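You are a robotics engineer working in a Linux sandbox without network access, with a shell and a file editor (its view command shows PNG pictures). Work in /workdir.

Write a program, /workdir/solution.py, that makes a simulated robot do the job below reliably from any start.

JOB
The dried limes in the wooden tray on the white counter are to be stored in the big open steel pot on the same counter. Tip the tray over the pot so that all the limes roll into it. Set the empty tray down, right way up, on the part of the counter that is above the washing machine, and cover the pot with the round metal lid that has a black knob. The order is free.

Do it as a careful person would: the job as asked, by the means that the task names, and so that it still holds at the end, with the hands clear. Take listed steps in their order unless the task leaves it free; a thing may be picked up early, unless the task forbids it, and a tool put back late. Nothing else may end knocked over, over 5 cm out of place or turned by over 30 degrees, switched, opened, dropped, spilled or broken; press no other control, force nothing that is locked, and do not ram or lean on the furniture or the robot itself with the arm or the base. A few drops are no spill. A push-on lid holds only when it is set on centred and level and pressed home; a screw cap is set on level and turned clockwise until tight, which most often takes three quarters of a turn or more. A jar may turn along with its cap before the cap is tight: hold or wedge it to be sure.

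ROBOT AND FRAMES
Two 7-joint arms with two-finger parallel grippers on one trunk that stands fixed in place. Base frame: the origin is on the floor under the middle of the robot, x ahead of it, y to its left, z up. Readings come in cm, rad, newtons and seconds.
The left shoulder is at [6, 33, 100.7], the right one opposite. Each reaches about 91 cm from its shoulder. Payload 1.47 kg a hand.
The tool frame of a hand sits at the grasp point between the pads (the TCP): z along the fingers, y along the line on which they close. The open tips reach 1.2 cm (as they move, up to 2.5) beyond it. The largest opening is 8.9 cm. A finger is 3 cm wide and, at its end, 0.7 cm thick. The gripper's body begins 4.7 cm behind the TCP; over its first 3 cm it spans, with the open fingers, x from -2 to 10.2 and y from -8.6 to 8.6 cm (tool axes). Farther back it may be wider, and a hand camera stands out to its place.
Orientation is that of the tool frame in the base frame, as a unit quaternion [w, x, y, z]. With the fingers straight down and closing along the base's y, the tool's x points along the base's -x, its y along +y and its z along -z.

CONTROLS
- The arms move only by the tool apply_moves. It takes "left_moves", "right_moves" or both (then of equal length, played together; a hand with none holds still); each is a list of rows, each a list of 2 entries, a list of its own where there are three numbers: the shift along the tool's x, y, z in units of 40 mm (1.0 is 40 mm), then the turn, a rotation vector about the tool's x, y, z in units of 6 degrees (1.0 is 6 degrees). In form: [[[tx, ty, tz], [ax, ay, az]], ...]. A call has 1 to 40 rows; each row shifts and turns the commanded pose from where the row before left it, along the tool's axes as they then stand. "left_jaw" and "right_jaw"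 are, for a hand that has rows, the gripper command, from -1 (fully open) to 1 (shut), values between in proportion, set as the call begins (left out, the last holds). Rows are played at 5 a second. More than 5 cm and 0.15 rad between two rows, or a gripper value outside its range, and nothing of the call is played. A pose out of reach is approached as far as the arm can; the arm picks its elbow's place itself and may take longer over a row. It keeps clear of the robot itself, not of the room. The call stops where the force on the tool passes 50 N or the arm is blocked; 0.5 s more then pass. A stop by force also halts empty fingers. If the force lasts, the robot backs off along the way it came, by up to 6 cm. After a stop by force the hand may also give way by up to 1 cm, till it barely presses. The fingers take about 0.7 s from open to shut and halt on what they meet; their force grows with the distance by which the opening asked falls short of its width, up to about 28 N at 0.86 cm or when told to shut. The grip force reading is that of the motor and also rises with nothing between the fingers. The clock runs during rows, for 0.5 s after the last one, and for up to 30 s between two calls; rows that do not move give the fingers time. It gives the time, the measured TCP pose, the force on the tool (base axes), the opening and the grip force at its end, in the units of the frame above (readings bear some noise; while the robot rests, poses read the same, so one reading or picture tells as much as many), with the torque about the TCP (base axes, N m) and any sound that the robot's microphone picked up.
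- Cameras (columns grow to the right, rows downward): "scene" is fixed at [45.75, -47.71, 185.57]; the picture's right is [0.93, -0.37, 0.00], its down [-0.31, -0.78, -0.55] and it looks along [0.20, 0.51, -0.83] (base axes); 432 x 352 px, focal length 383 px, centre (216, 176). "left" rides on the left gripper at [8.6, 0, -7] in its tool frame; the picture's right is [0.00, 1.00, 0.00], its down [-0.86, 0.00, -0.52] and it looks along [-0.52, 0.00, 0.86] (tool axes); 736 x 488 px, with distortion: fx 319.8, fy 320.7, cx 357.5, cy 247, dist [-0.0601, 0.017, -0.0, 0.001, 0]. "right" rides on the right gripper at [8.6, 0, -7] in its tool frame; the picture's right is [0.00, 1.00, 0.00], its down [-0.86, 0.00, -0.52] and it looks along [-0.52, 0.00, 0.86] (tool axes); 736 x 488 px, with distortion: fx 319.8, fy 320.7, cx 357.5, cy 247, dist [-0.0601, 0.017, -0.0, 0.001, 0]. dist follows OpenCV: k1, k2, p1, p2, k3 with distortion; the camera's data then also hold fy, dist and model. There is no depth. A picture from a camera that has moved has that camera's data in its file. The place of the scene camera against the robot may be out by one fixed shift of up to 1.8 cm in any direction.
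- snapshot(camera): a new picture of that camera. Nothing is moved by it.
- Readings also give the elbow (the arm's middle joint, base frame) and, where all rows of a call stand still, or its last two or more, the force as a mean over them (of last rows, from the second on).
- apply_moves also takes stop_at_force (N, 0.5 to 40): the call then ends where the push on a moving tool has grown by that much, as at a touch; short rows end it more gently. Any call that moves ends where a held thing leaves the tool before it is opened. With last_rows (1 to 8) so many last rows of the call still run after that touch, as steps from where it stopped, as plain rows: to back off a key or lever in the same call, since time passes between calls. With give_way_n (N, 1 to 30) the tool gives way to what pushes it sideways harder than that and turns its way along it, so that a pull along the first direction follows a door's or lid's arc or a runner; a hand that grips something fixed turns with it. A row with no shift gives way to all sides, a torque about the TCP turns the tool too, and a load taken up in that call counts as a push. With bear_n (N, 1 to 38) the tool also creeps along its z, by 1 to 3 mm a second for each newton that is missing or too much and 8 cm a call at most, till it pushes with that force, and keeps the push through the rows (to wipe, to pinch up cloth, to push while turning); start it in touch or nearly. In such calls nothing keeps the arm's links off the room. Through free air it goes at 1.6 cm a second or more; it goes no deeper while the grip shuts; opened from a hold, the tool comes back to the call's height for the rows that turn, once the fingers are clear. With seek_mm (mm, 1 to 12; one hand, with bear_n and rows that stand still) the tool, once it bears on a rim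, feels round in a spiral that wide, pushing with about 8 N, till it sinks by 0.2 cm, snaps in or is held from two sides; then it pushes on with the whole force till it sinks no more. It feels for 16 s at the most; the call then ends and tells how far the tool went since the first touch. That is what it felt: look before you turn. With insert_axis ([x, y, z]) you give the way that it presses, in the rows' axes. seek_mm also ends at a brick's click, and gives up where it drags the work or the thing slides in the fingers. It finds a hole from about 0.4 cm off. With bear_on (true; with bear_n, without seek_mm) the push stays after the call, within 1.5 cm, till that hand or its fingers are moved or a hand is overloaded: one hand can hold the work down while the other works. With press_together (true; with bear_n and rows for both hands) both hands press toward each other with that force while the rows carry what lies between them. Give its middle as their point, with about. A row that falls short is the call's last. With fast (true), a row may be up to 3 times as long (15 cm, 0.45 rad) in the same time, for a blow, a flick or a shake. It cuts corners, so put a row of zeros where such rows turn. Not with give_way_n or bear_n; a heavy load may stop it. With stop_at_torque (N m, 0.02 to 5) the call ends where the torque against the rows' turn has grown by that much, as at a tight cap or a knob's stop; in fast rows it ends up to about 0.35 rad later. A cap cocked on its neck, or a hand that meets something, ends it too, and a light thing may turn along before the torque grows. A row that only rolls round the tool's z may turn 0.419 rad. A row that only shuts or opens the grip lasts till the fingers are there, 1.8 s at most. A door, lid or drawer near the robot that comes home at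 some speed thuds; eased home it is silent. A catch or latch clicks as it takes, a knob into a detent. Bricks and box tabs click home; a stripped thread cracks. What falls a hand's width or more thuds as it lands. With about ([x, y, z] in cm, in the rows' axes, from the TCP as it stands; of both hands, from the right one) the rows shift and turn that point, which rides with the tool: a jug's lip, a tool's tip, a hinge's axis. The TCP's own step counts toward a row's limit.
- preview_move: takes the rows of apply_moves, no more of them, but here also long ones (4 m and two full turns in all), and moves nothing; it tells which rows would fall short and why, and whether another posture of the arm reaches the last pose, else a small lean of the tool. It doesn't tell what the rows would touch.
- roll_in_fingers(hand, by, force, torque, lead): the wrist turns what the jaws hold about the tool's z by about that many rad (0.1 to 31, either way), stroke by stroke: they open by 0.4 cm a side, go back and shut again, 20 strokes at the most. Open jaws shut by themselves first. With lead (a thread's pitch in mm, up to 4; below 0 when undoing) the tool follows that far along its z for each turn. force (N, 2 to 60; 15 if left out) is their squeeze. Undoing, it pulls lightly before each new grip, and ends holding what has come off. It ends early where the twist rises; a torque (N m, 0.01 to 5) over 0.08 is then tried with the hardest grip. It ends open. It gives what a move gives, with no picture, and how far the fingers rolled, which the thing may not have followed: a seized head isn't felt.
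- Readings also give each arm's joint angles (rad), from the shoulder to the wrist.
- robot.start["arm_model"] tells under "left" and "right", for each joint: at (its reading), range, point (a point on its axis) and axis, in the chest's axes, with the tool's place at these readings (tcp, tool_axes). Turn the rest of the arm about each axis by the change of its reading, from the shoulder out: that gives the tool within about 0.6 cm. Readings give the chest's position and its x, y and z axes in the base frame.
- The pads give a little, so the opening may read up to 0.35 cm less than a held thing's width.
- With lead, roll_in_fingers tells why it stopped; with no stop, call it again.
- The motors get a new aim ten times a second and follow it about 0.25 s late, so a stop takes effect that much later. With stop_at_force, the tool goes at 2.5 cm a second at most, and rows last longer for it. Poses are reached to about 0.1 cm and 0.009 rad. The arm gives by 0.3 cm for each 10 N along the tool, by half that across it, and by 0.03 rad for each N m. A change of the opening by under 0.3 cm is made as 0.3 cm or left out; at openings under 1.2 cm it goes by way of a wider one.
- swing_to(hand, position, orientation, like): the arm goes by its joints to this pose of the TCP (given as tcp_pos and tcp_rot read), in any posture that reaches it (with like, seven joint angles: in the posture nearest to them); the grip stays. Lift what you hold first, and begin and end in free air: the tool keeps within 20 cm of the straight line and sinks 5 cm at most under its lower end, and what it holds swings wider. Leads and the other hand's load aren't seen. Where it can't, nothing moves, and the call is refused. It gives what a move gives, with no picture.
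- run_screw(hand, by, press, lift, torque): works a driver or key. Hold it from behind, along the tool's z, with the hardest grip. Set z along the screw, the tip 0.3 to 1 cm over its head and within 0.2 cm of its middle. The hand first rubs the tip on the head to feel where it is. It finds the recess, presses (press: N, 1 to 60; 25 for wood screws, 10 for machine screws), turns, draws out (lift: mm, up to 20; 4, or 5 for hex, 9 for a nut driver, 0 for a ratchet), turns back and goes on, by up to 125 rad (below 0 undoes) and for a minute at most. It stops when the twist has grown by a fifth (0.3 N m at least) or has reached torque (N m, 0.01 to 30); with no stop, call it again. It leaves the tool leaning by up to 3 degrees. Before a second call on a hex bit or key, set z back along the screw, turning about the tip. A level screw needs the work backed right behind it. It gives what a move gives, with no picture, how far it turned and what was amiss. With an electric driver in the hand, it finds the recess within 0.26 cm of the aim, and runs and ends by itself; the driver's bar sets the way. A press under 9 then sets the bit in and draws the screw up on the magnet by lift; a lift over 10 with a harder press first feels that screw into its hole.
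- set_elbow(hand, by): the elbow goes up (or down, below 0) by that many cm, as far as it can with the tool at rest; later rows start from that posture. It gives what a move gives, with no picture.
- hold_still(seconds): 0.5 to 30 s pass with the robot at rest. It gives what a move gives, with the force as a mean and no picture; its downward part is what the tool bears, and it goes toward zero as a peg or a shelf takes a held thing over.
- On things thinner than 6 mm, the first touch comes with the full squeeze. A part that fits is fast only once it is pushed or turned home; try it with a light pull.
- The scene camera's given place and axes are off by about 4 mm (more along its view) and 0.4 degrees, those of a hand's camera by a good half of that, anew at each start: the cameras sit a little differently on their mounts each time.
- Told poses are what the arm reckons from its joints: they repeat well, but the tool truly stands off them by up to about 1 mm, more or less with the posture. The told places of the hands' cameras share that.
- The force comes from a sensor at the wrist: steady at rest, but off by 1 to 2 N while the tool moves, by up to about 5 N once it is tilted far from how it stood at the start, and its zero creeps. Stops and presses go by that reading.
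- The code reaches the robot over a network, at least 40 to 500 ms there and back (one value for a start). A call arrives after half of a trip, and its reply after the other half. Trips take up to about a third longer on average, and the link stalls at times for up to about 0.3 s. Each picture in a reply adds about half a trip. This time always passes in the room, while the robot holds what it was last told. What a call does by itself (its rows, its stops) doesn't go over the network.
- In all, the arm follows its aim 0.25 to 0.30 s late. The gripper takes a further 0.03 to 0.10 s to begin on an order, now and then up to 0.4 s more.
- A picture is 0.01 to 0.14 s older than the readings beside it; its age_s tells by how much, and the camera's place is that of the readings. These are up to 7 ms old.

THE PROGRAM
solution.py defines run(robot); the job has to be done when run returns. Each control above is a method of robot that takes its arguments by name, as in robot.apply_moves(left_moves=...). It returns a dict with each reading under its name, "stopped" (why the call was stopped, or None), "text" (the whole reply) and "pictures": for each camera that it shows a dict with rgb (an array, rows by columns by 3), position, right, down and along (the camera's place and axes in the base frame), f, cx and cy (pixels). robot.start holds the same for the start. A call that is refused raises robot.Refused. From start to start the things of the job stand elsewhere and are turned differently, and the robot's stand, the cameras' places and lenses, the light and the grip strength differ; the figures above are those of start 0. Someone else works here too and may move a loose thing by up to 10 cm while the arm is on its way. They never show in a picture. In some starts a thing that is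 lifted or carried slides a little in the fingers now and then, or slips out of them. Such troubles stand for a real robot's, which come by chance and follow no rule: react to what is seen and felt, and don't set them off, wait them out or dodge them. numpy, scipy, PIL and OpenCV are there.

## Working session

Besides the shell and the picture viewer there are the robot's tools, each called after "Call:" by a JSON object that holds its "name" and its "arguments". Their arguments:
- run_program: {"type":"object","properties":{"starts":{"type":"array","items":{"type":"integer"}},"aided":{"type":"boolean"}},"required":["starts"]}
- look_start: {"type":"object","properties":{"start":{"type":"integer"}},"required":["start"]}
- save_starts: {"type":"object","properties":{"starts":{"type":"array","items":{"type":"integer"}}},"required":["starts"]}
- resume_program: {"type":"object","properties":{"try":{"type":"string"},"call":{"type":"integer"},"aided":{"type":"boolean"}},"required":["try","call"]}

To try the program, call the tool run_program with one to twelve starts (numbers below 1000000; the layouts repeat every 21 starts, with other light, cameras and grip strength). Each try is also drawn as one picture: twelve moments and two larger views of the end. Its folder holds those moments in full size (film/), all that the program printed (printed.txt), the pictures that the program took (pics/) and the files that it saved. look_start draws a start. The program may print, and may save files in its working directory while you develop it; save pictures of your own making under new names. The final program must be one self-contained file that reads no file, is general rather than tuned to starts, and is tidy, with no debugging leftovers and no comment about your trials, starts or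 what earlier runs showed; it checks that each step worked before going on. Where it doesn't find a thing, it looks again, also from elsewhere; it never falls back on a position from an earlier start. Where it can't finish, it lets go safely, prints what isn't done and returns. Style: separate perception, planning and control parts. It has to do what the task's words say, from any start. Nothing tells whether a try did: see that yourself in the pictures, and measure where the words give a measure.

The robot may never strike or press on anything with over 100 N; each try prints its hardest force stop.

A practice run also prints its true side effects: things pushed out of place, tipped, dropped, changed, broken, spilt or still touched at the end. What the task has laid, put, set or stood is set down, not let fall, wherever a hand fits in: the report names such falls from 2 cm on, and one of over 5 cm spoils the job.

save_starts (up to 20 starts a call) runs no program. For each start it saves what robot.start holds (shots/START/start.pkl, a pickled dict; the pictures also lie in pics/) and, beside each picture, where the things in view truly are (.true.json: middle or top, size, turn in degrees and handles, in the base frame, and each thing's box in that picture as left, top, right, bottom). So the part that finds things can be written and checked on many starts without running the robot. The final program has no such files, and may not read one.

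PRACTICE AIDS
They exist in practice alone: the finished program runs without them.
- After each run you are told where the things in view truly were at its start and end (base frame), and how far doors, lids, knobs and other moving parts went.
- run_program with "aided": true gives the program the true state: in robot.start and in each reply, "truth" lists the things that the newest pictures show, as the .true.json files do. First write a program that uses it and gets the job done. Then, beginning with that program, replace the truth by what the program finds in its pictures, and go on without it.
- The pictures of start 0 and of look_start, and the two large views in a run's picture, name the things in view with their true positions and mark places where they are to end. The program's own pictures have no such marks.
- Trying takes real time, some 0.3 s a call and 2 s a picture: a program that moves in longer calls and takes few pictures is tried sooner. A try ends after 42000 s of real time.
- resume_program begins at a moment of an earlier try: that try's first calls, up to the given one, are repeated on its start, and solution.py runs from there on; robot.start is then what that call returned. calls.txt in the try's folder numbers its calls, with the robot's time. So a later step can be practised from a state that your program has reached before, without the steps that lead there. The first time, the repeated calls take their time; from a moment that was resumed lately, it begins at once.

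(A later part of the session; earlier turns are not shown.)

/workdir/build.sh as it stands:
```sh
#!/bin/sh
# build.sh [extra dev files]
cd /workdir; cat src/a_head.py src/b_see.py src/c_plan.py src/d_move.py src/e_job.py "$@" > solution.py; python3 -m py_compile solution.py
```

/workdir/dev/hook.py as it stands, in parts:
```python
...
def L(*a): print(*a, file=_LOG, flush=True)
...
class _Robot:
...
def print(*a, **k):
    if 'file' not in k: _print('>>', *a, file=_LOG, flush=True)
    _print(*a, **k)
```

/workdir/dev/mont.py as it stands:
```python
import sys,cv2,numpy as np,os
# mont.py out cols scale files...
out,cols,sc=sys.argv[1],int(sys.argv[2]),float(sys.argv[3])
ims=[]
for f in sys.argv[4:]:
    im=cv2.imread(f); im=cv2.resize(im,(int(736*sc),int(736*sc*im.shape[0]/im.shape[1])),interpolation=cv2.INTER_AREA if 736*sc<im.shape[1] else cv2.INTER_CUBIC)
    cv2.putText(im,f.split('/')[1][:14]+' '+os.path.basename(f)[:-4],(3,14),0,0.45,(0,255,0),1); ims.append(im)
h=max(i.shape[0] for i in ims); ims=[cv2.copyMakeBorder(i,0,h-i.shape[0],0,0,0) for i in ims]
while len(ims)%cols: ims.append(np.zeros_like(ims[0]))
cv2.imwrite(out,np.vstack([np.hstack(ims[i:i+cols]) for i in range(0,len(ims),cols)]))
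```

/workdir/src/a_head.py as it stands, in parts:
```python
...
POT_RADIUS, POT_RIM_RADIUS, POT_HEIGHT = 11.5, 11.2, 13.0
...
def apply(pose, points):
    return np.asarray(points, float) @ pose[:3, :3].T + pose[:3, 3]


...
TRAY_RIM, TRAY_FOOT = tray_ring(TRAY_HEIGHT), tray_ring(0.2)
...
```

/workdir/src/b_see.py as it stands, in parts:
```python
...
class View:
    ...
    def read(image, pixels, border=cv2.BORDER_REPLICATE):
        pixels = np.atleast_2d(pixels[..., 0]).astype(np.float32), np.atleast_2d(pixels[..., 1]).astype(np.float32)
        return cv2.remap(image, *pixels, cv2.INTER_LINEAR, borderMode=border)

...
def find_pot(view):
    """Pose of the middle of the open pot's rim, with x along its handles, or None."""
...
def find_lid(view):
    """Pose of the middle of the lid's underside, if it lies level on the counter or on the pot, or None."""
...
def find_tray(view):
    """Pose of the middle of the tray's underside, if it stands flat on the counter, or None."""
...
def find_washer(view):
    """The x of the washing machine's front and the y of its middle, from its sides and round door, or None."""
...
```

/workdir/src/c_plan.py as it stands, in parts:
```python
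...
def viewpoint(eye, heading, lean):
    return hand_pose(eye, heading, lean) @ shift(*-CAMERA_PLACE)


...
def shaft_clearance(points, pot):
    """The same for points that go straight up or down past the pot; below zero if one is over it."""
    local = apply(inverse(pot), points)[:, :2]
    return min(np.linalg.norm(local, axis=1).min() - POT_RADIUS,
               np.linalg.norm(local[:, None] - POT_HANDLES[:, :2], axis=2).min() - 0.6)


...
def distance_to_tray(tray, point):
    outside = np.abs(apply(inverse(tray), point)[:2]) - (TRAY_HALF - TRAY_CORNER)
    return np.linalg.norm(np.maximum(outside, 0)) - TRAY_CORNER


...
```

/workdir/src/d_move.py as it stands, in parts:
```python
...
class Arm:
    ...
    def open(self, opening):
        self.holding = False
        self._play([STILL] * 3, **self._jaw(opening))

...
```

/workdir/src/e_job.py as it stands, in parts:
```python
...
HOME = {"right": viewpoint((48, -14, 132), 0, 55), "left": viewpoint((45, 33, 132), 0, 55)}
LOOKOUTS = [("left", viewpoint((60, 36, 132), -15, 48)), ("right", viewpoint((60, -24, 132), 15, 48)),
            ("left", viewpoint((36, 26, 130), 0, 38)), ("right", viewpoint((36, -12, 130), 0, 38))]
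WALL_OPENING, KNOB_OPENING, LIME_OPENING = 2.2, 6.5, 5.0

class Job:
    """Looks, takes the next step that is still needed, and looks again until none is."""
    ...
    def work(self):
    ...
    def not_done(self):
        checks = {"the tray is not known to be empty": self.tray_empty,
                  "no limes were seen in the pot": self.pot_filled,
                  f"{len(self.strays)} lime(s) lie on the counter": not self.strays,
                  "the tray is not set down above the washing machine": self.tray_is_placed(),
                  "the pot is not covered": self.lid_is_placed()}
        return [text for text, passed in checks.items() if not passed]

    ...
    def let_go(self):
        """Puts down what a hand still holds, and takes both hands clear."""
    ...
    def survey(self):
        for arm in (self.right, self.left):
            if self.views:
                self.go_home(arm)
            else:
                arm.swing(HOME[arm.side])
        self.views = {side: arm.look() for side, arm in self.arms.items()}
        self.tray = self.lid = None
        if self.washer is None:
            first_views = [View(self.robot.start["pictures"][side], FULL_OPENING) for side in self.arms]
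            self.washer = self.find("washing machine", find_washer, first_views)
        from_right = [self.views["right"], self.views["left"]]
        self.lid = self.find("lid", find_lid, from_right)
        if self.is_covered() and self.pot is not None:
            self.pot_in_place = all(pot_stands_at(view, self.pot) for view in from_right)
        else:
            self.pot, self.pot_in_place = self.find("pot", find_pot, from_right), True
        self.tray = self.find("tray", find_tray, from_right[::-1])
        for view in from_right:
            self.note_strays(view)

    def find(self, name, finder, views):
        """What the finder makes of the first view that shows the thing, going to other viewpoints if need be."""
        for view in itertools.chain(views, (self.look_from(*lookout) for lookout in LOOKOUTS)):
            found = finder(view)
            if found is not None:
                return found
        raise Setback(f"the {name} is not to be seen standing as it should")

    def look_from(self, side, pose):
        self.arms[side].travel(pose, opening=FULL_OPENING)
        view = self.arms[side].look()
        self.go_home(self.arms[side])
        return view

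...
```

```bash
cd /workdir; cat > dev/brief.sh <<'E'
#!/bin/sh
# brief.sh dir : perception + setbacks only
grep -E "^>>|find_pot|fit_flat|held_|tray_place|lime_ev|find_lid|strays \[\[|stopped|thud" $1/log.txt | sed -e 's/| z.*\] s/s/' -e 's/ tilt 0.0//' -e 's/^ *//' -e 's/ f \[.*\] q.* w / w /' | cut -c1-110 | uniq
E
chmod +x dev/brief.sh; for s in 31 32; do echo == $s; dev/brief.sh runs/033_start$s; done; echo == 30; grep -E "^[0-9]+ apply l" runs/033_start30/log.txt | sed -n 5,20p | sed 's/ q .* w/ w/' | cut -c1-150; grep held_tray runs/033_start30/log.txt runs/033_start33/log.txt
```

```text
== 31
find_lid [68.84, -16.1, 87.5] yaw 0.0 s0.93 v1.00
find_pot [76.84, 5.07, 100.5] yaw 0.0 s0.97 v1.00
fit_flat_tray [70.66, 33.33, 87.5] yaw -0.0 s0.99 v1.00
fit_flat_tray [71.01, 33.22, 87.5] yaw 0.2 s1.00 v0.55
find_pot [76.98, 4.82, 100.5] yaw -3.0 s1.00 v1.00
held_tray [-0.2, 13.27, 3.1] yaw -0.0 tilt 155.3 s0.96 v1.00
find_pot [76.92, 4.72, 100.5] yaw -3.0 s0.97 v1.00
tray_place [72.5, 29.5, 87.5] yaw 90.0 
find_pot [76.99, 4.82, 100.5] yaw -3.0 s1.00 v1.00
held_tray [-0.2, 13.27, 3.03] yaw -0.0 tilt 155.6 s0.88 v1.00
tray_place [72.5, 29.5, 87.5] yaw 90.0 
24 apply l 11 stop_at_force=6.00 t 76.0 [59.22, 29.22, 90.77] w 0.31 stopped in row 8 (left hand): the force o
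fit_flat_tray None s0.01 v0.95
>> Setback: the tray is no longer where it was seen
find_lid [68.87, -16.12, 87.5] yaw 0.0 s0.95 v1.00
find_pot [76.86, 5.07, 100.5] yaw 0.0 s0.93 v1.00
fit_flat_tray [74.88, 39.05, 87.5] yaw 90.2 s1.00 v1.00
fit_flat_tray [75.12, 38.92, 87.5] yaw 90.2 s1.00 v0.98
lime_evidence 0.13186178 
find_lid [68.86, -16.11, 87.5] yaw 0.0 s0.94 v1.00
find_pot [76.85, 5.07, 100.5] yaw 0.0 s0.94 v1.00
fit_flat_tray [74.89, 39.06, 87.5] yaw 90.2 s1.00 v1.00
fit_flat_tray [75.08, 38.87, 87.5] yaw 90.2 s0.98 v0.53
find_pot [76.94, 4.78, 100.5] yaw -3.0 s0.99 v1.00
held_tray [-0.38, 13.22, 3.3] yaw -0.1 tilt 154.9 s0.88 v1.00
tray_place [72.5, 29.5, 87.5] yaw 90.0 
find_pot [76.99, 4.85, 100.5] yaw -3.0 s0.98 v1.00
held_tray [-0.34, 13.22, 3.31] yaw -0.1 tilt 154.8 s0.85 v1.00
tray_place [72.5, 29.5, 87.5] yaw 90.0 
55 apply l 11 stop_at_force=6.00 t 138.1 [59.37, 29.27, 90.79] w 0.31 stopped in row 9 (left hand): the force 
find_lid [68.85, -16.13, 87.5] yaw 0.0 s0.93 v1.00
find_pot [76.87, 5.04, 100.5] yaw 0.0 s1.00 v1.00
fit_flat_tray [72.38, 29.79, 87.5] yaw 89.7 s0.97 v1.00
find_pot [76.84, 4.99, 100.5] yaw 0.0 s1.00 v0.94
find_lid [68.78, -16.12, 87.5] yaw 0.0 s0.84 v0.76
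find_pot [77.01, 5.04, 100.5] yaw 0.0 s0.99 v1.00
held_lid [-0.32, 0.01, 5.84] yaw -0.1 tilt 126.7 s0.90 v0.61
77 apply r 14 stop_at_force=8.00 t 185.3 [76.44, 4.73, 106.13] w 3.71 stopped in row 14 (right hand): the forc
find_lid [76.97, 5.14, 100.5] yaw 0.0 s0.95 v1.00
fit_flat_tray [72.35, 29.79, 87.5] yaw 89.7 s0.98 v1.00
>> Done.
== 32
find_lid [74.49, -26.66, 87.5] yaw 0.0 s1.00 v1.00
find_pot [77.14, 0.03, 100.5] yaw 0.0 s0.89 v1.00
fit_flat_tray [70.93, 28.02, 87.5] yaw -0.3 s0.99 v1.00
fit_flat_tray [71.11, 27.88, 87.5] yaw -0.1 s1.00 v0.54
find_pot [77.22, 0.16, 100.5] yaw 3.0 s1.00 v1.00
held_tray None s0.47 v1.00
>> Setback: the tray does not lie in the hand as it should
15 apply l 12 stop_at_force=7.00 t 31.5 [70.79, 41.05, 92.8] w 0.31 stopped in row 3 (left hand): the force on
find_lid [74.52, -26.67, 87.5] yaw 0.0 s0.97 v1.00
find_pot [77.19, 0.02, 100.5] yaw 0.0 s0.94 v1.00
fit_flat_tray [71.21, 27.84, 87.5] yaw -0.2 s1.00 v1.00
fit_flat_tray [71.4, 27.69, 87.5] yaw 0.1 s1.00 v0.54
find_pot [77.15, 0.15, 100.5] yaw 0.0 s1.00 v1.00
held_tray [-0.15, 13.22, 3.16] yaw 0.0 tilt 155.3 s0.96 v1.00
find_pot [77.07, 0.01, 100.5] yaw -3.0 s0.97 v1.00
tray_place [72.5, 24.5, 87.5] yaw 90.0 
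find_pot [77.12, 0.13, 100.5] yaw 0.0 s1.00 v1.00
held_tray [-0.14, 13.22, 3.33] yaw 0.0 tilt 154.5 s0.89 v1.00
tray_place [72.5, 24.5, 87.5] yaw 90.0 
41 apply l 11 stop_at_force=6.00 t 98.9 [59.3, 24.31, 90.82] w 0.27 stopped in row 9 (left hand): the force on
fit_flat_tray None s0.49 v0.78
>> Setback: the tray is no longer where it was seen
find_lid [74.47, -26.67, 87.5] yaw 0.0 s1.00 v1.00
find_pot [77.21, -0.01, 100.5] yaw 0.0 s0.93 v1.00
fit_flat_tray [81.42, 25.7, 87.5] yaw 90.1 s0.99 v1.00
fit_flat_tray [81.5, 25.52, 87.5] yaw 90.0 s0.99 v0.99
lime_evidence 0.16101736 
find_lid [74.48, -26.67, 87.5] yaw 0.0 s1.00 v1.00
find_pot [77.2, -0.03, 100.5] yaw 0.0 s1.00 v1.00
fit_flat_tray [81.36, 25.56, 87.5] yaw 89.9 s0.99 v1.00
find_pot [77.07, -0.03, 100.5] yaw 0.0 s1.00 v0.96
find_lid [74.54, -26.61, 87.5] yaw 0.0 s0.91 v0.78
68 apply r 12 t 139.5 [74.06, -26.82, 104.64] w 0.0 stopped in row 9 (right hand): the held thing left the too
>> Setback: what the right hand held has slipped out
find_lid [74.44, -26.52, 87.5] yaw 0.0 s1.00 v1.00
find_pot [77.22, 0.02, 100.5] yaw 0.0 s0.97 v1.00
fit_flat_tray [81.41, 25.57, 87.5] yaw 89.9 s1.00 v1.00
find_pot [77.0, 0.1, 100.5] yaw 0.0 s0.89 v0.94
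find_lid [74.47, -26.65, 87.5] yaw 0.0 s0.89 v0.78
find_pot [77.37, -0.6, 100.5] yaw -3.0 s1.00 v1.00
held_lid [-0.16, 0.26, 6.96] yaw -0.2 tilt 128.0 s0.62 v0.61
87 apply r 14 stop_at_force=8.00 t 170.0 [76.59, 0.08, 106.91] w 3.51 stopped in row 11 (right hand): the forc
find_lid [77.01, 0.29, 100.5] yaw 0.0 s0.91 v1.00
fit_flat_tray [81.4, 25.55, 87.5] yaw 89.9 s0.99 v1.00
>> Done.
== 30
11 apply l 4 t 23.0 [70.4, 51.31, 92.2] f [0.6, -0.9, -3.7] w 0.3  
12 apply l 12 t 26.2 [70.48, 51.54, 106.78] f [0.1, 0.2, -3.5] w 0.3  
14 apply l 34 t 33.8 [70.05, 34.08, 118.18] f [0.0, 0.4, -3.3] w 0.3  
16 apply l 40 t 42.5 [70.0, 19.22, 121.37] f [-0.1, 0.5, -2.7] w 0.3  
17 apply l 26 t 48.5 [60.75, 11.74, 117.26] f [-0.3, 0.8, -2.2] w 0.3  
18 apply l 3 t 49.7 [60.75, 11.72, 117.25] f [-0.34, 0.73, -2.13] w 0.3  
19 apply l 32 t 56.9 [64.44, 41.16, 108.13] f [0.0, -0.3, -2.4] w 0.3  
20 apply l 10 t 59.5 [60.17, 34.07, 107.62] f [0.0, -0.2, -2.7] w 0.3  
22 apply l 1 t 60.6 [60.31, 34.0, 107.7] f [-0.2, -0.5, -2.5] w 0.3  
23 apply l 10 t 63.2 [60.26, 34.02, 93.15] f [-0.6, -0.6, -2.1] w 0.3  
24 apply l 11 stop_at_force=6.00 t 65.5 [60.3, 34.06, 90.77] f [-0.2, -0.2, -2.1] w 0.3 stopped in row 8 (left hand): the force on the tool changed  
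25 apply l 3 left_jaw=0.50 t 66.9 [60.32, 34.05, 90.8] f [-0.07, -0.07, 0.49] w 2.2  
26 apply l 3 t 68.1 [60.27, 34.1, 96.78] f [-0.1, 0.1, 0.5] w 2.2  
27 apply l 5 t 69.7 [60.29, 34.14, 110.42] f [0.0, -0.2, -0.2] w 2.2  
28 apply l 17 left_jaw=-1.00 t 73.7 [60.69, 34.44, 108.84] f [-0.1, 0.3, 0.1] w 8.89  
31 apply l 1 t 78.0 [60.64, 34.44, 110.51] f [-0.3, 0.2, 0.3] w 8.89  
runs/033_start30/log.txt:     held_tray [-0.31, 13.22, 3.17] yaw 0.1 tilt 154.7 | z103.53 [-0.72, 0.17, 0.19, -0.09, -0.41] s0.93 v1.00
runs/033_start30/log.txt:     held_tray [-0.35, 13.22, 3.14] yaw 0.1 tilt 154.9 | z104.39 [0.56, -0.13, -0.04, -0.02, 0.21] s0.85 v1.00
runs/033_start33/log.txt:     held_tray [-0.59, 13.22, 2.6] yaw 0.1 tilt 155.8 | z103.86 [-1.46, -0.78, -0.07, -0.66, -0.56] s0.90 v1.00
runs/033_start33/log.txt:     held_tray [-0.46, 13.22, 4.86] yaw 0.2 tilt 156.8 | z103.19 [2.65, -1.0, 0.12, 2.26, -1.03] s0.86 v1.00
```

```bash
cd /workdir; grep -B3 -A2 "^>> Setb" runs/033_start34/log.txt | sed 's/ q .* w/ w/' | cut -c1-200; grep -E "fit_flat|lime_ev" runs/033_start34/log.txt | cut -c1-70; sed -n '/def tray_place/,/return None/p' src/c_plan.py | tail -9; python3 dev/mont.py v/a.png 3 0.7 runs/033_start32/pics/*013_right.png $(ls runs/033_start33/pics/*_right.png | sed -n '3,5p') $(ls runs/033_start34/pics/*_left.png | sed -n '4,5p')
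```

```text
10 apply l 5 left_jaw=1.00 t 21.5 [70.49, 46.34, 90.83] f [0.88, -0.69, 0.8] w 0.28  
11 apply l 4 t 23.1 [70.56, 46.36, 92.32] f [0.7, -0.2, -3.7] w 0.32  
12 apply l 12 t 24.6 [70.5, 46.51, 98.12] f [0.6, -0.2, 0.5] w 0.0 stopped in row 6 (left hand): the held thing left the tool;  
>> Setback: what the left hand held has slipped out
13 apply r 13 right_jaw=-1.00 t 27.8 [48.83, -14.1, 120.87] f [-0.9, 0.3, -1.5] w 8.89  
14 apply l 5 t 29.6 [70.48, 46.52, 110.56] f [0.8, -0.2, 0.1] w 0.0  
     fit_flat_tray [70.92, 33.06, 87.5] yaw -0.2 tilt 0.0 | z87.39 [0.
     fit_flat_tray [71.05, 33.03, 87.5] yaw -0.0 tilt 0.0 | z87.39 [0.
     fit_flat_tray [71.08, 33.23, 87.5] yaw 0.4 tilt 0.0 | z87.39 [0.0
     fit_flat_tray [71.25, 33.2, 87.5] yaw 0.5 tilt 0.0 | z87.41 [0.18
     fit_flat_tray [73.86, 29.42, 87.5] yaw 89.9 tilt 0.0 | z87.33 [0.
     lime_evidence 0.17826726 
     fit_flat_tray [73.63, 29.45, 87.5] yaw 89.6 tilt 0.0 | z87.44 [-0
     fit_flat_tray [73.61, 29.51, 87.5] yaw 89.7 tilt 0.0 | z87.45 [0.
        tray = shift(x, y, COUNTER_Z) @ turn("z", yaw)
        if (distance_to_tray(tray, pot[:3, 3]) > POT_RADIUS + 1.5
                and all(distance_to_tray(tray, point) > radius for point, radius in obstacles)
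                and all(np.linalg.norm(tray[:3, 3] - point) > 5 for point in blocked)
                and model.spare_reach(tray @ grip, moved(tray @ grip, UP * 17)) > 1.5
                and shaft_clearance(apply(tray, TRAY_RIM), pot) > 1.5
                and pot_clearance(apply(tray @ grip, HAND_BODY), pot) > 3.0):
            return tray
    return None[ WARN:0@0.007] global loadsave.cpp:275 findDecoder imread_('runs/033_start32/pics/*013_right.png'): can't open/read file: check file path/integrity
Traceback (most recent call last):
  File "/workdir/dev/mont.py", line 6, in <module>
    im=cv2.imread(f); im=cv2.resize(im,(int(736*sc),int(736*sc*im.shape[0]/im.shape[1])),interpolation=cv2.INTER_AREA if 736*sc<im.shape[1] else cv2.INTER_CUBIC)
                                                               ^^^^^^^^
AttributeError: 'NoneType' object has no attribute 'shape'
```

View /workdir/v/a.png

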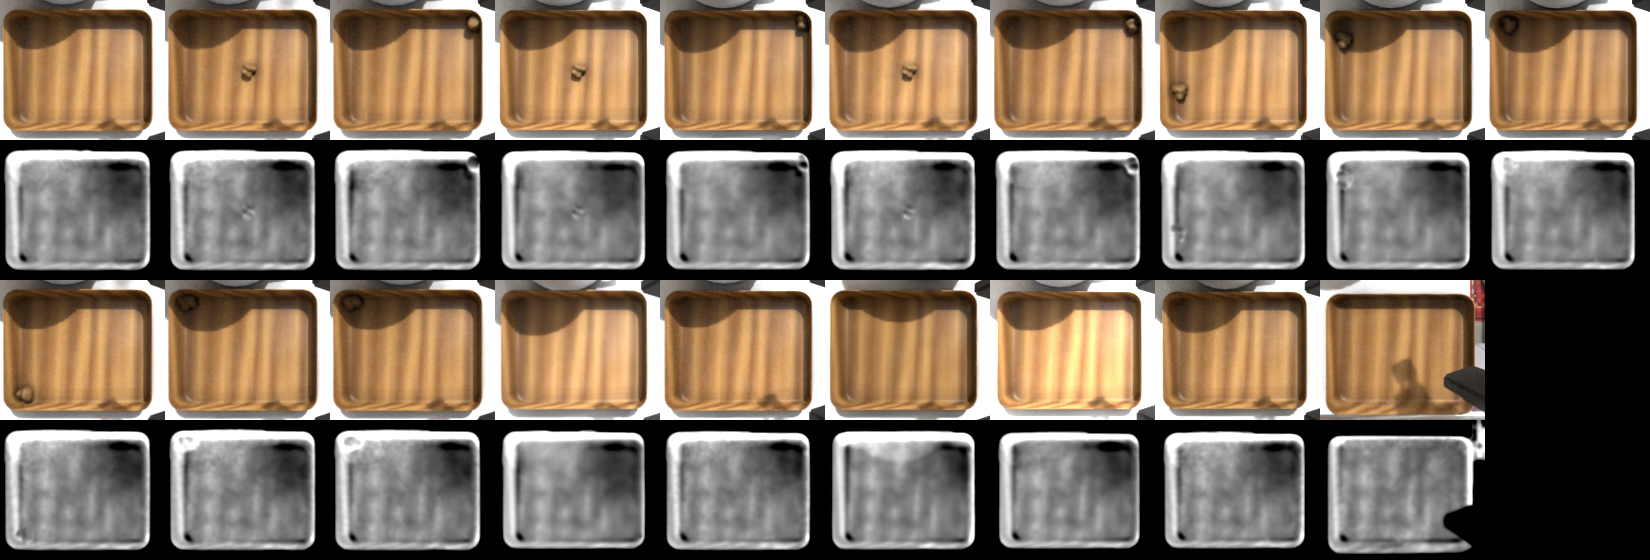

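```bash
cd /workdir; python3 dev/mont.py v/a.png 3 0.7 $(ls runs/033_start32/pics/*_right.png | sed -n '3p') $(ls runs/033_start33/pics/*_right.png | sed -n '3,5p') $(ls runs/033_start33/pics/*_left.png | sed -n '4p') $(ls runs/033_start34/pics/*_left.png | sed -n '4p')
```

```text
(no output)
```

View /workdir/v/a.png

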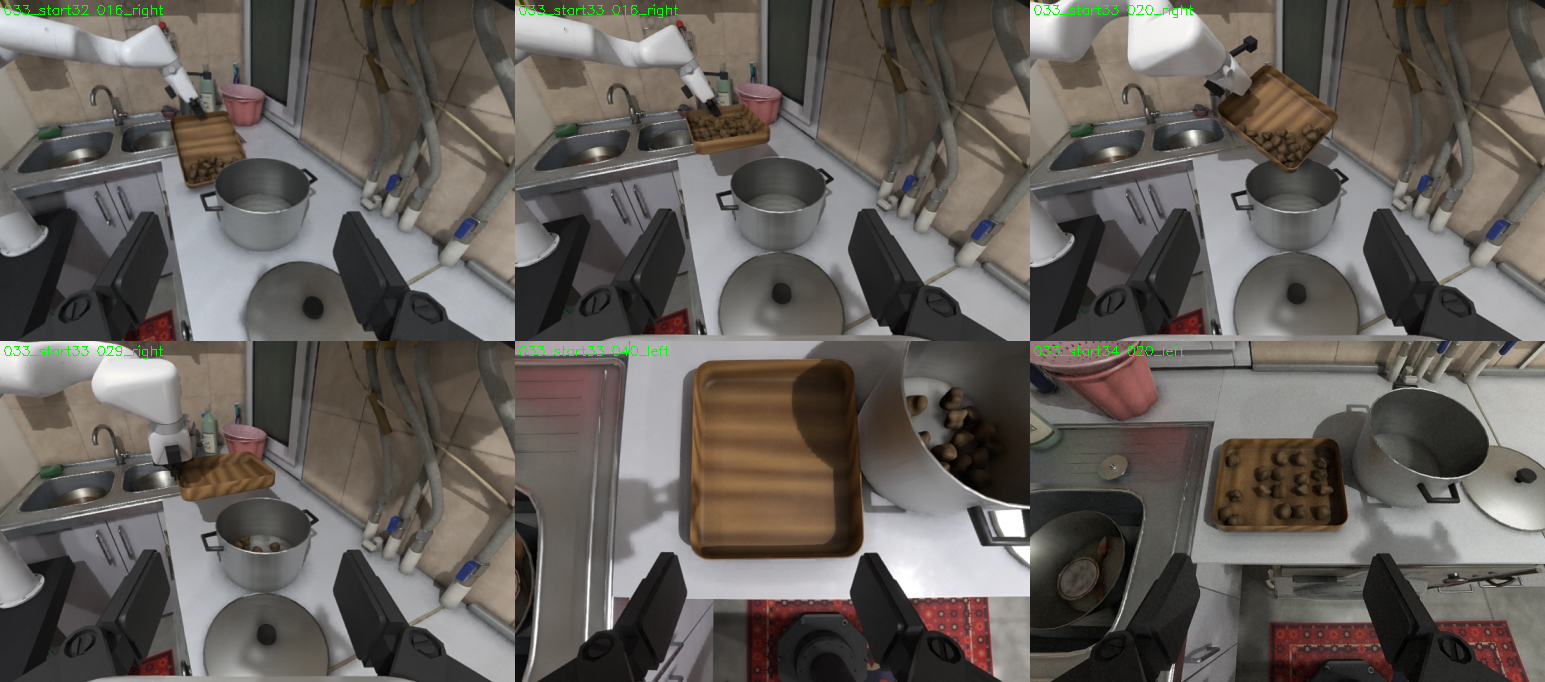

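```bash
cd /workdir; python3 - <<'E'
p='src/c_plan.py'; s=open(p).read()
s=s.replace("distance_to_tray(tray, pot[:3, 3]) > POT_RADIUS + 1.5","distance_to_tray(tray, pot[:3, 3]) > POT_RADIUS + 2.5")
s=s.replace("shaft_clearance(apply(tray, TRAY_RIM), pot) > 1.5","shaft_clearance(apply(tray, TRAY_RIM), pot) > 2.5")
open(p,'w').write(s)
E
cat > dev/x6.py <<'E'

def run(robot):
    r=_Robot(robot)
    job = Job(r)
    job.survey()
    for lo in LOOKOUTS:
        v=job.look_from(*lo)
        L('LOOKOUT',lo[0]); find_washer(v); find_lid(v); find_pot(v); find_tray(v)
    job.work()
    L('AGAIN')
    job.tray_empty=False
    job.work()
    for lo in LOOKOUTS:
        v=job.look_from(*lo)
        L('LOOKOUT',lo[0]); find_lid(v); find_tray(v)
    job.let_go()
    print(job.not_done())
E
./build.sh dev/hook.py dev/x6.py
```

```text
(no output)
```

Call:
{"name": "run_program", "arguments": {"starts": [20,24,27], "aided": true}}

```text
start 20: the program ran to its end; ended at 321 s after 151 calls; force stops 0; side effects: none; picture: runs/034_start20/film.png
truly, at the start (base frame, cm): dried lime tray middle [76.0, 33.0, 89.5], turned 0.0 degrees; festive pot middle [82.0, 5.0, 94.0], turned 0.0 degrees; dried lime middle [83.0, 41.8, 89.0], turned 179.0 degrees; dried lime middle [74.0, 41.3, 88.8], turned 74.0 degrees; dried lime middle [68.6, 43.0, 89.1], turned -167.0 degrees; dried lime middle [78.8, 36.8, 89.1], turned 144.0 degrees; dried lime middle [74.6, 36.4, 88.8], turned -17.0 degrees; dried lime middle [69.3, 38.9, 88.8], turned 133.0 degrees; dried lime middle [83.0, 32.5, 89.3], turned 171.0 degrees; dried lime middle [78.8, 33.3, 89.1], turned -108.0 degrees; dried lime middle [74.0, 33.1, 89.3], turned -174.0 degrees; dried lime middle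 [68.7, 32.1, 88.9], turned 157.0 degrees; dried lime middle [82.7, 28.2, 89.3], turned -6.0 degrees; dried lime middle [77.1, 28.4, 88.9], turned -91.0 degrees; dried lime middle [74.6, 28.4, 88.8], turned -140.0 degrees; dried lime middle [69.2, 29.2, 88.9], turned -179.0 degrees
truly, at the end (base frame, cm): dried lime tray middle [78.7, 29.6, 89.5], turned 90.0 degrees; festive pot middle [82.0, 5.0, 94.0], turned 0.0 degrees; festive pot lid middle [82.1, 5.3, 102.9], turned 90.0 degrees; washer power button middle [58.5, -18.5, 78.5], slid to -0.0 (shut 0.0, open 0.3)
truly, parts that move: washer power button slides from 0 (shut) to 3 (open) mm: -0 at the start, -0 to -0 on the way, -0 at the end
[]

start 24: the program ran to its end; ended at 376 s after 164 calls; force stops 0; side effects: none; picture: runs/034_start24/film.png
truly, at the start (base frame, cm): dried lime tray middle [71.0, 28.0, 89.5], turned 0.0 degrees; festive pot middle [77.0, 0.0, 94.0], turned 0.0 degrees; dried lime middle [78.0, 36.8, 89.0], turned 179.0 degrees; dried lime middle [69.0, 36.3, 88.8], turned 74.0 degrees; dried lime middle [63.6, 38.0, 89.1], turned -167.0 degrees; dried lime middle [73.8, 31.8, 89.1], turned 144.0 degrees; dried lime middle [69.6, 31.4, 88.8], turned -17.0 degrees; dried lime middle [64.3, 33.9, 88.8], turned 133.0 degrees; dried lime middle [78.0, 27.5, 89.3], turned 171.0 degrees; dried lime middle [73.8, 28.3, 89.1], turned -108.0 degrees; dried lime middle [69.0, 28.1, 89.3], turned -174.0 degrees; dried lime middle [63.7, 27.1, 88.9], turned 157.0 degrees; dried lime middle [77.7, 23.2, 89.3], turned -6.0 degrees; dried lime middle [72.1, 23.4, 88.9], turned -91.0 degrees; dried lime middle [69.6, 23.4, 88.8], turned -140.0 degrees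; dried lime middle [64.2, 24.2, 88.9], turned -179.0 degrees
truly, at the end (base frame, cm): dried lime tray middle [72.7, 24.8, 89.5], turned 91.0 degrees; festive pot middle [77.0, 0.0, 94.0], turned 0.0 degrees; festive pot lid middle [77.1, 0.1, 102.9], turned -164.0 degrees; boiler reset button middle [81.2, -10.4, 146.4], slid to -0.0 (shut 0.0, open 0.3); boiler radiator heat knob middle [80.2, -11.1, 150.6], turned to 90.0 degrees (shut 0.0, open 180.0); washer power button middle [53.5, -23.5, 78.5], slid to -0.0 (shut 0.0, open 0.3); boiler tap heat knob middle [80.2, -6.5, 150.6], turned to 90.0 degrees (shut 0.0, open 180.0); boiler season knob middle [80.2, -1.9, 150.6], turned to 60.0 degrees (shut 0.0, open 120.0); washer programme dial middle [52.1, -15.2, 76.1], turned to 0.0 degrees (shut 0.0, open 240.0)
truly, parts that move: boiler reset button slides from 0 (shut) to 3 (open) mm: -0 at the start, -0 to -0 on the way, -0 at the end; boiler radiator heat knob turns from 0 (shut) to 180 (open) degrees: 90 at the start, 90 to 90 on the way, 90 at the end; washer power button slides from 0 (shut) to 3 (open) mm: -0 at the start, -0 to -0 on the way, -0 at the end; boiler tap heat knob turns from 0 (shut) to 180 (open) degrees: 90 at the start, 90 to 90 on the way, 90 at the end; boiler season knob turns from 0 (shut) to 120 (open) degrees: 60 at the start, 60 to 60 on the way, 60 at the end; washer programme dial turns from 0 (shut) to 240 (open) degrees: 0 at the start, 0 to 0 on the way, 0 at the end
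Setback: what the right hand held has slipped out
[]

start 27: the program ran to its end; ended at 391 s after 172 calls; force stops 0; side effects: none; picture: runs/034_start27/film.png
truly, at the start (base frame, cm): dried lime tray middle [71.0, 38.0, 89.5], turned 0.0 degrees; festive pot middle [77.0, 10.0, 94.0], turned 0.0 degrees; dried lime middle [78.0, 46.8, 89.0], turned 179.0 degrees; dried lime middle [69.0, 46.3, 88.8], turned 74.0 degrees; dried lime middle [63.6, 48.0, 89.1], turned -167.0 degrees; dried lime middle [73.8, 41.8, 89.1], turned 144.0 degrees; dried lime middle [69.6, 41.4, 88.8], turned -17.0 degrees; dried lime middle [64.3, 43.9, 88.8], turned 133.0 degrees; dried lime middle [78.0, 37.5, 89.3], turned 171.0 degrees; dried lime middle [73.8, 38.3, 89.1], turned -108.0 degrees; dried lime middle [69.0, 38.1, 89.3], turned -174.0 degrees; dried lime middle [63.7, 37.1, 88.9], turned 157.0 degrees; dried lime middle [77.7, 33.2, 89.3], turned -6.0 degrees; dried lime middle [72.1, 33.4, 88.9], turned -91.0 degrees; dried lime middle [69.6, 33.4, 88.8], turned -140.0 degrees; dried lime middle [64.2, 34.2, 88.9], turned -179.0 degrees
truly, at the end (base frame, cm): dried lime tray middle [73.6, 34.9, 89.5], turned 90.0 degrees; festive pot middle [77.0, 10.0, 94.0], turned 0.0 degrees; counter above the washer top [79.0, 18.0, 87.5], turned 0.0 degrees; festive pot lid middle [76.7, 9.8, 102.9], turned -163.0 degrees; washer power button middle [53.5, -13.5, 78.5], slid to -0.0 (shut 0.0, open 0.3)
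truly, parts that move: washer power button slides from 0 (shut) to 3 (open) mm: -0 at the start, -0 to -0 on the way, -0 at the end
Setback: the tray has slid in the fingers and has to be taken anew
[]
```

```bash
cd /workdir; for s in 20 27; do echo == $s; grep -A4 LOOKOUT runs/034_start$s/log.txt | grep -vE "^[0-9]|--" | sed -e 's/| z.*\] s/s/' -e 's/ tilt 0.0//' -e 's/np.float64//g' | cut -c1-70 | tr -s ' ' | tr '\n' ';' | sed 's/LOOKOUT/\n/g'; echo; done; echo; grep -B5 -A8 "^>> Setb" runs/034_start24/log.txt | sed 's/ q .* w/ w/' | cut -c1-150; grep -A22 "^>> Setb" runs/034_start24/log.txt | grep find_lid
```

```text
== 20

 left; find_washer Washer(front=(45.0), middle=(6.40000000000029)) ; find_lid [70.21, -15.14, 87.5] yaw 0.0 s0.75 v1.00; find_pot [82.2, 4.98, 100.5] yaw 0.0 s0.93 v1.00; fit_flat_tray [75.78, 33.23, 87.5] yaw 0.2 s0.97 v1.00;
 right; find_washer Washer(front=(58.0), middle=(6.40000000000029)) ; find_lid [70.4, -15.6, 87.5] yaw 0.0 s0.96 v1.00; find_pot [82.11, 5.17, 100.5] yaw 0.0 s1.00 v1.00; fit_flat_tray None s0.34 v0.82;
 left; find_washer Washer(front=(58.0), middle=(5.700000000000287)) ; find_lid [68.96, -13.85, 87.5] yaw 0.0 s0.86 v0.82; find_pot None ;
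 right; find_washer Washer(front=(58.0), middle=(5.000000000000284)) ; find_lid [70.15, -15.45, 87.5] yaw 0.0 s0.96 v0.79; find_pot None ;
 left; find_lid [82.23, 5.38, 100.5] yaw 0.0 s0.93 v1.00; fit_flat_tray [78.43, 29.84, 87.5] yaw 90.3 s0.97 v1.00;
 right; find_lid [82.21, 5.38, 100.5] yaw 0.0 s0.89 v1.00; fit_flat_tray None s0.17 v0.59; fit_flat_tray None s0.06 v0.69;
 left; find_lid None ;
 right; find_lid None ;>> [];
== 27

 left; find_washer Washer(front=(69.0), middle=(5.700000000000287)) ; find_lid [63.93, -10.17, 87.5] yaw 0.0 s0.77 v1.00; find_pot [77.42, 10.0, 100.5] yaw 0.0 s0.96 v1.00; fit_flat_tray [71.36, 38.17, 87.5] yaw 0.3 s1.00 v0.88;
 right; find_washer Washer(front=(52.0), middle=(16.20000000000033)) ; find_lid [63.65, -10.92, 87.5] yaw 0.0 s0.82 v0.85; find_pot [77.21, 9.82, 100.5] yaw 0.0 s0.98 v1.00;
 left; find_washer Washer(front=(53.0), middle=(10.600000000000307)) ; find_lid [63.7, -9.99, 87.5] yaw 0.0 s0.91 v1.00; find_pot None s0.50 v0.71; fit_flat_tray [71.2, 38.39, 87.5] yaw 0.2 s0.99 v0.60;
 right; find_washer Washer(front=(53.0), middle=(9.200000000000301)) ; find_lid [63.36, -10.76, 87.5] yaw 0.0 s0.94 v1.00; find_pot None ;
 left; find_lid [77.16, 9.83, 100.5] yaw 0.0 s0.90 v1.00; fit_flat_tray [73.96, 35.04, 87.5] yaw 90.3 s1.00 v1.00;
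 right; find_lid [77.1, 9.62, 100.5] yaw 0.0 s0.82 v1.00;
 left; find_lid None ; fit_flat_tray None s0.51 v0.70; fit_flat_tray None s0.45 v0.70;
 right; find_lid None ;>> [];

75 apply r 3 right_jaw=-0.47 t 167.7 [76.52, -0.06, 109.11] f [-3.0, -2.1, 3.6] w 6.55  
76 apply r 7 stop_at_force=5.00 t 170.1 [76.51, -0.05, 106.14] f [-3.1, -2.2, 3.7] w 6.55  
77 apply r 5 right_jaw=1.00 t 172.4 [76.52, -0.06, 106.19] f [-3.08, -2.25, 3.75] w 3.72  
78 apply r 4 t 174.2 [76.57, -0.05, 107.7] f [-2.9, -2.2, 0.7] w 3.72  
79 apply r 3 t 176.2 [76.44, -0.05, 109.21] f [-3.1, -2.0, 3.6] w 0.0 stopped in row 3 (right hand): the held thing left the tool; 
>> Setback: what the right hand held has slipped out
80 apply r 1 t 177.4 [76.49, -0.07, 110.21] f [-3.0, -2.2, 3.6] w 0.0 stopped in row 1 (right hand): the held thing left the tool; 
81 apply r 11 right_jaw=-1.00 t 181.3 [48.85, -13.96, 120.9] f [-3.7, -1.5, 3.7] w 8.88  
82 snap left ('tray', [72.9, 25.0, 89.5], 90.0, 0) (' pot', [77.0, 0.0, 94.0], 0.0, 0)
83 snap right ('tray', [72.9, 25.0, 89.5], 90.0, 0) (' pot', [77.0, 0.0, 94.0], 0.0, 0)
     find_lid [77.22, 0.07, 100.5] yaw 0.0 tilt 0.0 | z100.18 [-0.18, 0.27, -0.32, 0.0] s0.95 v1.00
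     pot_stands_at True 
     pot_stands_at True 
     fit_flat_tray [73.28, 25.15, 87.5] yaw 89.9 tilt 0.0 | z87.48 [-0.12, 0.15, -0.02, -0.14] s0.98 v1.00
     find_lid [77.22, 0.07, 100.5] yaw 0.0 tilt 0.0 | z100.18 [-0.18, 0.27, -0.32, 0.0] s0.95 v1.00
     find_lid [77.05, 0.19, 100.5] yaw 0.0 tilt 0.0 | z100.38 [-0.35, -0.01, -0.12, 0.0] s0.76 v0.76
```

```bash
cd /workdir; python3 - <<'E'
p='src/e_job.py'; s=open(p).read()
old=s[s.index('LOOKOUTS = ['):s.index('WALL_OPENING, KNOB')]
s=s.replace(old,'''COUNTER_LOOKOUTS = [("left", viewpoint((60, 36, 132), -15, 48)), ("right", viewpoint((60, -24, 132), 15, 48)),
                    ("left", viewpoint((52, 50, 132), -20, 55)), ("right", viewpoint((52, -36, 132), 20, 55))]
WASHER_LOOKOUTS = [("left", viewpoint((36, 26, 130), 0, 38)), ("right", viewpoint((36, -12, 130), 0, 38))]
''')
s=s.replace('find_washer, first_views)','find_washer, first_views, WASHER_LOOKOUTS)')
s=s.replace('def find(self, name, finder, views):','def find(self, name, finder, views, lookouts=COUNTER_LOOKOUTS):')
s=s.replace('for lookout in LOOKOUTS)','for lookout in lookouts)')
open(p,'w').write(s)
E
cat > dev/x6.py <<'E'

def run(robot):
    r=_Robot(robot)
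    job = Job(r)
    job.survey()
    for lo in COUNTER_LOOKOUTS:
        v=job.look_from(*lo)
        L('LOOKOUT',lo[0]); find_lid(v); find_pot(v); find_tray(v)
    job.let_go()
E
./build.sh dev/hook.py dev/x6.py
```

```text
(no output)
```

Call:
{"name": "run_program", "arguments": {"starts": [20,27], "aided": true}}

```text
start 20: the program ran to its end; ended at 28 s after 16 calls; force stops 0; side effects: none; picture: runs/035_start20/film.png
truly, at the start (base frame, cm): dried lime tray middle [76.0, 33.0, 89.5], turned 0.0 degrees; festive pot middle [82.0, 5.0, 94.0], turned 0.0 degrees; dried lime middle [83.0, 41.8, 89.0], turned 179.0 degrees; dried lime middle [74.0, 41.3, 88.8], turned 74.0 degrees; dried lime middle [68.6, 43.0, 89.1], turned -167.0 degrees; dried lime middle [78.8, 36.8, 89.1], turned 144.0 degrees; dried lime middle [74.6, 36.4, 88.8], turned -17.0 degrees; dried lime middle [69.3, 38.9, 88.8], turned 133.0 degrees; dried lime middle [83.0, 32.5, 89.3], turned 171.0 degrees; dried lime middle [78.8, 33.3, 89.1], turned -108.0 degrees; dried lime middle [74.0, 33.1, 89.3], turned -174.0 degrees; dried lime middle [68.7, 32.1, 88.9], turned 157.0 degrees; dried lime middle [82.7, 28.2, 89.3], turned -6.0 degrees; dried lime middle [77.1, 28.4, 88.9], turned -91.0 degrees; dried lime middle [74.6, 28.4, 88.8], turned -140.0 degrees; dried lime middle [69.2, 29.2, 88.9], turned -179.0 degrees
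truly, at the end (base frame, cm): dried lime tray middle [76.0, 33.0, 89.5], turned 0.0 degrees; festive pot middle [82.0, 5.0, 94.0], turned 0.0 degrees; dried lime middle [83.0, 41.8, 89.0], turned 179.0 degrees; dried lime middle [74.0, 41.3, 88.8], turned 74.0 degrees; dried lime middle [68.6, 43.0, 89.1], turned -167.0 degrees; dried lime middle [78.8, 36.8, 89.1], turned 144.0 degrees; dried lime middle [74.6, 36.4, 88.8], turned -17.0 degrees; dried lime middle [69.3, 38.9, 88.8], turned 133.0 degrees; dried lime middle [83.0, 32.5, 89.3], turned 171.0 degrees; dried lime middle [78.8, 33.3, 89.1], turned -108.0 degrees; dried lime middle [74.0, 33.1, 89.3], turned -174.0 degrees; dried lime middle [68.7, 32.1, 88.9], turned 157.0 degrees; dried lime middle [82.7, 28.2, 89.3], turned -6.0 degrees; dried lime middle [77.1, 28.4, 88.9], turned -91.0 degrees; dried lime middle [74.6, 28.4, 88.8], turned -140.0 degrees; dried lime middle [69.2, 29.2, 88.9], turned -179.0 degrees

start 27: the program ran to its end; ended at 31 s after 16 calls; force stops 0; side effects: none; picture: runs/035_start27/film.png
truly, at the start (base frame, cm): dried lime tray middle [71.0, 38.0, 89.5], turned 0.0 degrees; festive pot middle [77.0, 10.0, 94.0], turned 0.0 degrees; dried lime middle [78.0, 46.8, 89.0], turned 179.0 degrees; dried lime middle [69.0, 46.3, 88.8], turned 74.0 degrees; dried lime middle [63.6, 48.0, 89.1], turned -167.0 degrees; dried lime middle [73.8, 41.8, 89.1], turned 144.0 degrees; dried lime middle [69.6, 41.4, 88.8], turned -17.0 degrees; dried lime middle [64.3, 43.9, 88.8], turned 133.0 degrees; dried lime middle [78.0, 37.5, 89.3], turned 171.0 degrees; dried lime middle [73.8, 38.3, 89.1], turned -108.0 degrees; dried lime middle [69.0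, 38.1, 89.3], turned -174.0 degrees; dried lime middle [63.7, 37.1, 88.9], turned 157.0 degrees; dried lime middle [77.7, 33.2, 89.3], turned -6.0 degrees; dried lime middle [72.1, 33.4, 88.9], turned -91.0 degrees; dried lime middle [69.6, 33.4, 88.8], turned -140.0 degrees; dried lime middle [64.2, 34.2, 88.9], turned -179.0 degrees
truly, at the end (base frame, cm): dried lime tray middle [71.0, 38.0, 89.5], turned 0.0 degrees; festive pot middle [77.0, 10.0, 94.0], turned 0.0 degrees; dried lime middle [78.0, 46.8, 89.0], turned 179.0 degrees; dried lime middle [69.0, 46.3, 88.8], turned 74.0 degrees; dried lime middle [63.6, 48.0, 89.1], turned -167.0 degrees; dried lime middle [73.8, 41.8, 89.1], turned 144.0 degrees; dried lime middle [69.6, 41.4, 88.8], turned -17.0 degrees; dried lime middle [64.3, 43.9, 88.8], turned 133.0 degrees; dried lime middle [78.0, 37.5, 89.3], turned 171.0 degrees; dried lime middle [73.8, 38.3, 89.1], turned -108.0 degrees; dried lime middle [69.0, 38.1, 89.3], turned -174.0 degrees; dried lime middle [63.7, 37.1, 88.9], turned 157.0 degrees; dried lime middle [77.7, 33.2, 89.3], turned -6.0 degrees; dried lime middle [72.1, 33.4, 88.9], turned -91.0 degrees; dried lime middle [69.6, 33.4, 88.8], turned -140.0 degrees; dried lime middle [64.2, 34.2, 88.9], turned -179.0 degrees
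```

```bash
cd /workdir; for s in 20 27; do echo == $s; grep -A4 LOOKOUT runs/035_start$s/log.txt | grep -vE "^[0-9]|--" | sed -e 's/| z.*\] s/s/' -e 's/ tilt 0.0//' -e 's/np.float64//g' | cut -c1-70 | tr -s ' ' | tr '\n' ';' | sed 's/LOOKOUT/\n/g'; echo; grep -c stopped runs/035_start$s/log.txt; done
```

```text
== 20

 left; find_lid [70.17, -15.23, 87.5] yaw 0.0 s0.73 v0.97; find_pot [82.14, 5.01, 100.5] yaw 0.0 s1.00 v1.00; fit_flat_tray [75.74, 33.24, 87.5] yaw 0.1 s0.97 v1.00;
 right; find_lid [70.38, -15.57, 87.5] yaw 0.0 s0.96 v1.00; find_pot [82.09, 5.24, 100.5] yaw 0.0 s1.00 v1.00; fit_flat_tray None s0.33 v0.80; fit_flat_tray None s0.09 v0.73;
 left; find_lid [70.25, -15.35, 87.5] yaw 0.0 s0.84 v0.97; find_pot [82.39, 4.7, 100.5] yaw -6.0 s0.94 v1.00; fit_flat_tray [75.83, 33.29, 87.5] yaw 0.2 s0.97 v1.00;
 right; find_lid [70.09, -15.79, 87.5] yaw 0.0 s0.97 v1.00; find_pot [82.09, 5.11, 100.5] yaw 3.0 s0.96 v1.00; fit_flat_tray None s0.31 v0.59; fit_flat_tray None s0.09 v0.67;
0
== 27

 left; find_lid [63.95, -10.14, 87.5] yaw 0.0 s0.75 v1.00; find_pot [77.44, 9.99, 100.5] yaw 0.0 s0.99 v1.00; fit_flat_tray [71.36, 38.18, 87.5] yaw 0.3 s1.00 v0.88;
 right; find_lid [63.66, -10.94, 87.5] yaw 0.0 s0.87 v0.85; find_pot [77.2, 9.84, 100.5] yaw 0.0 s0.99 v1.00;
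 left; find_lid [64.04, -10.55, 87.5] yaw 0.0 s0.79 v0.93; find_pot [77.57, 9.8, 100.5] yaw -3.0 s0.93 v1.00; fit_flat_tray [71.12, 38.19, 87.5] yaw 0.2 s0.98 v1.00;
 right; find_lid [63.64, -10.88, 87.5] yaw 0.0 s1.00 v0.91; find_pot [77.18, 9.57, 100.5] yaw -3.0 s0.98 v1.00;
0
```

```bash
cd /workdir; ./build.sh dev/hook.py
```

```text
(no output)
```

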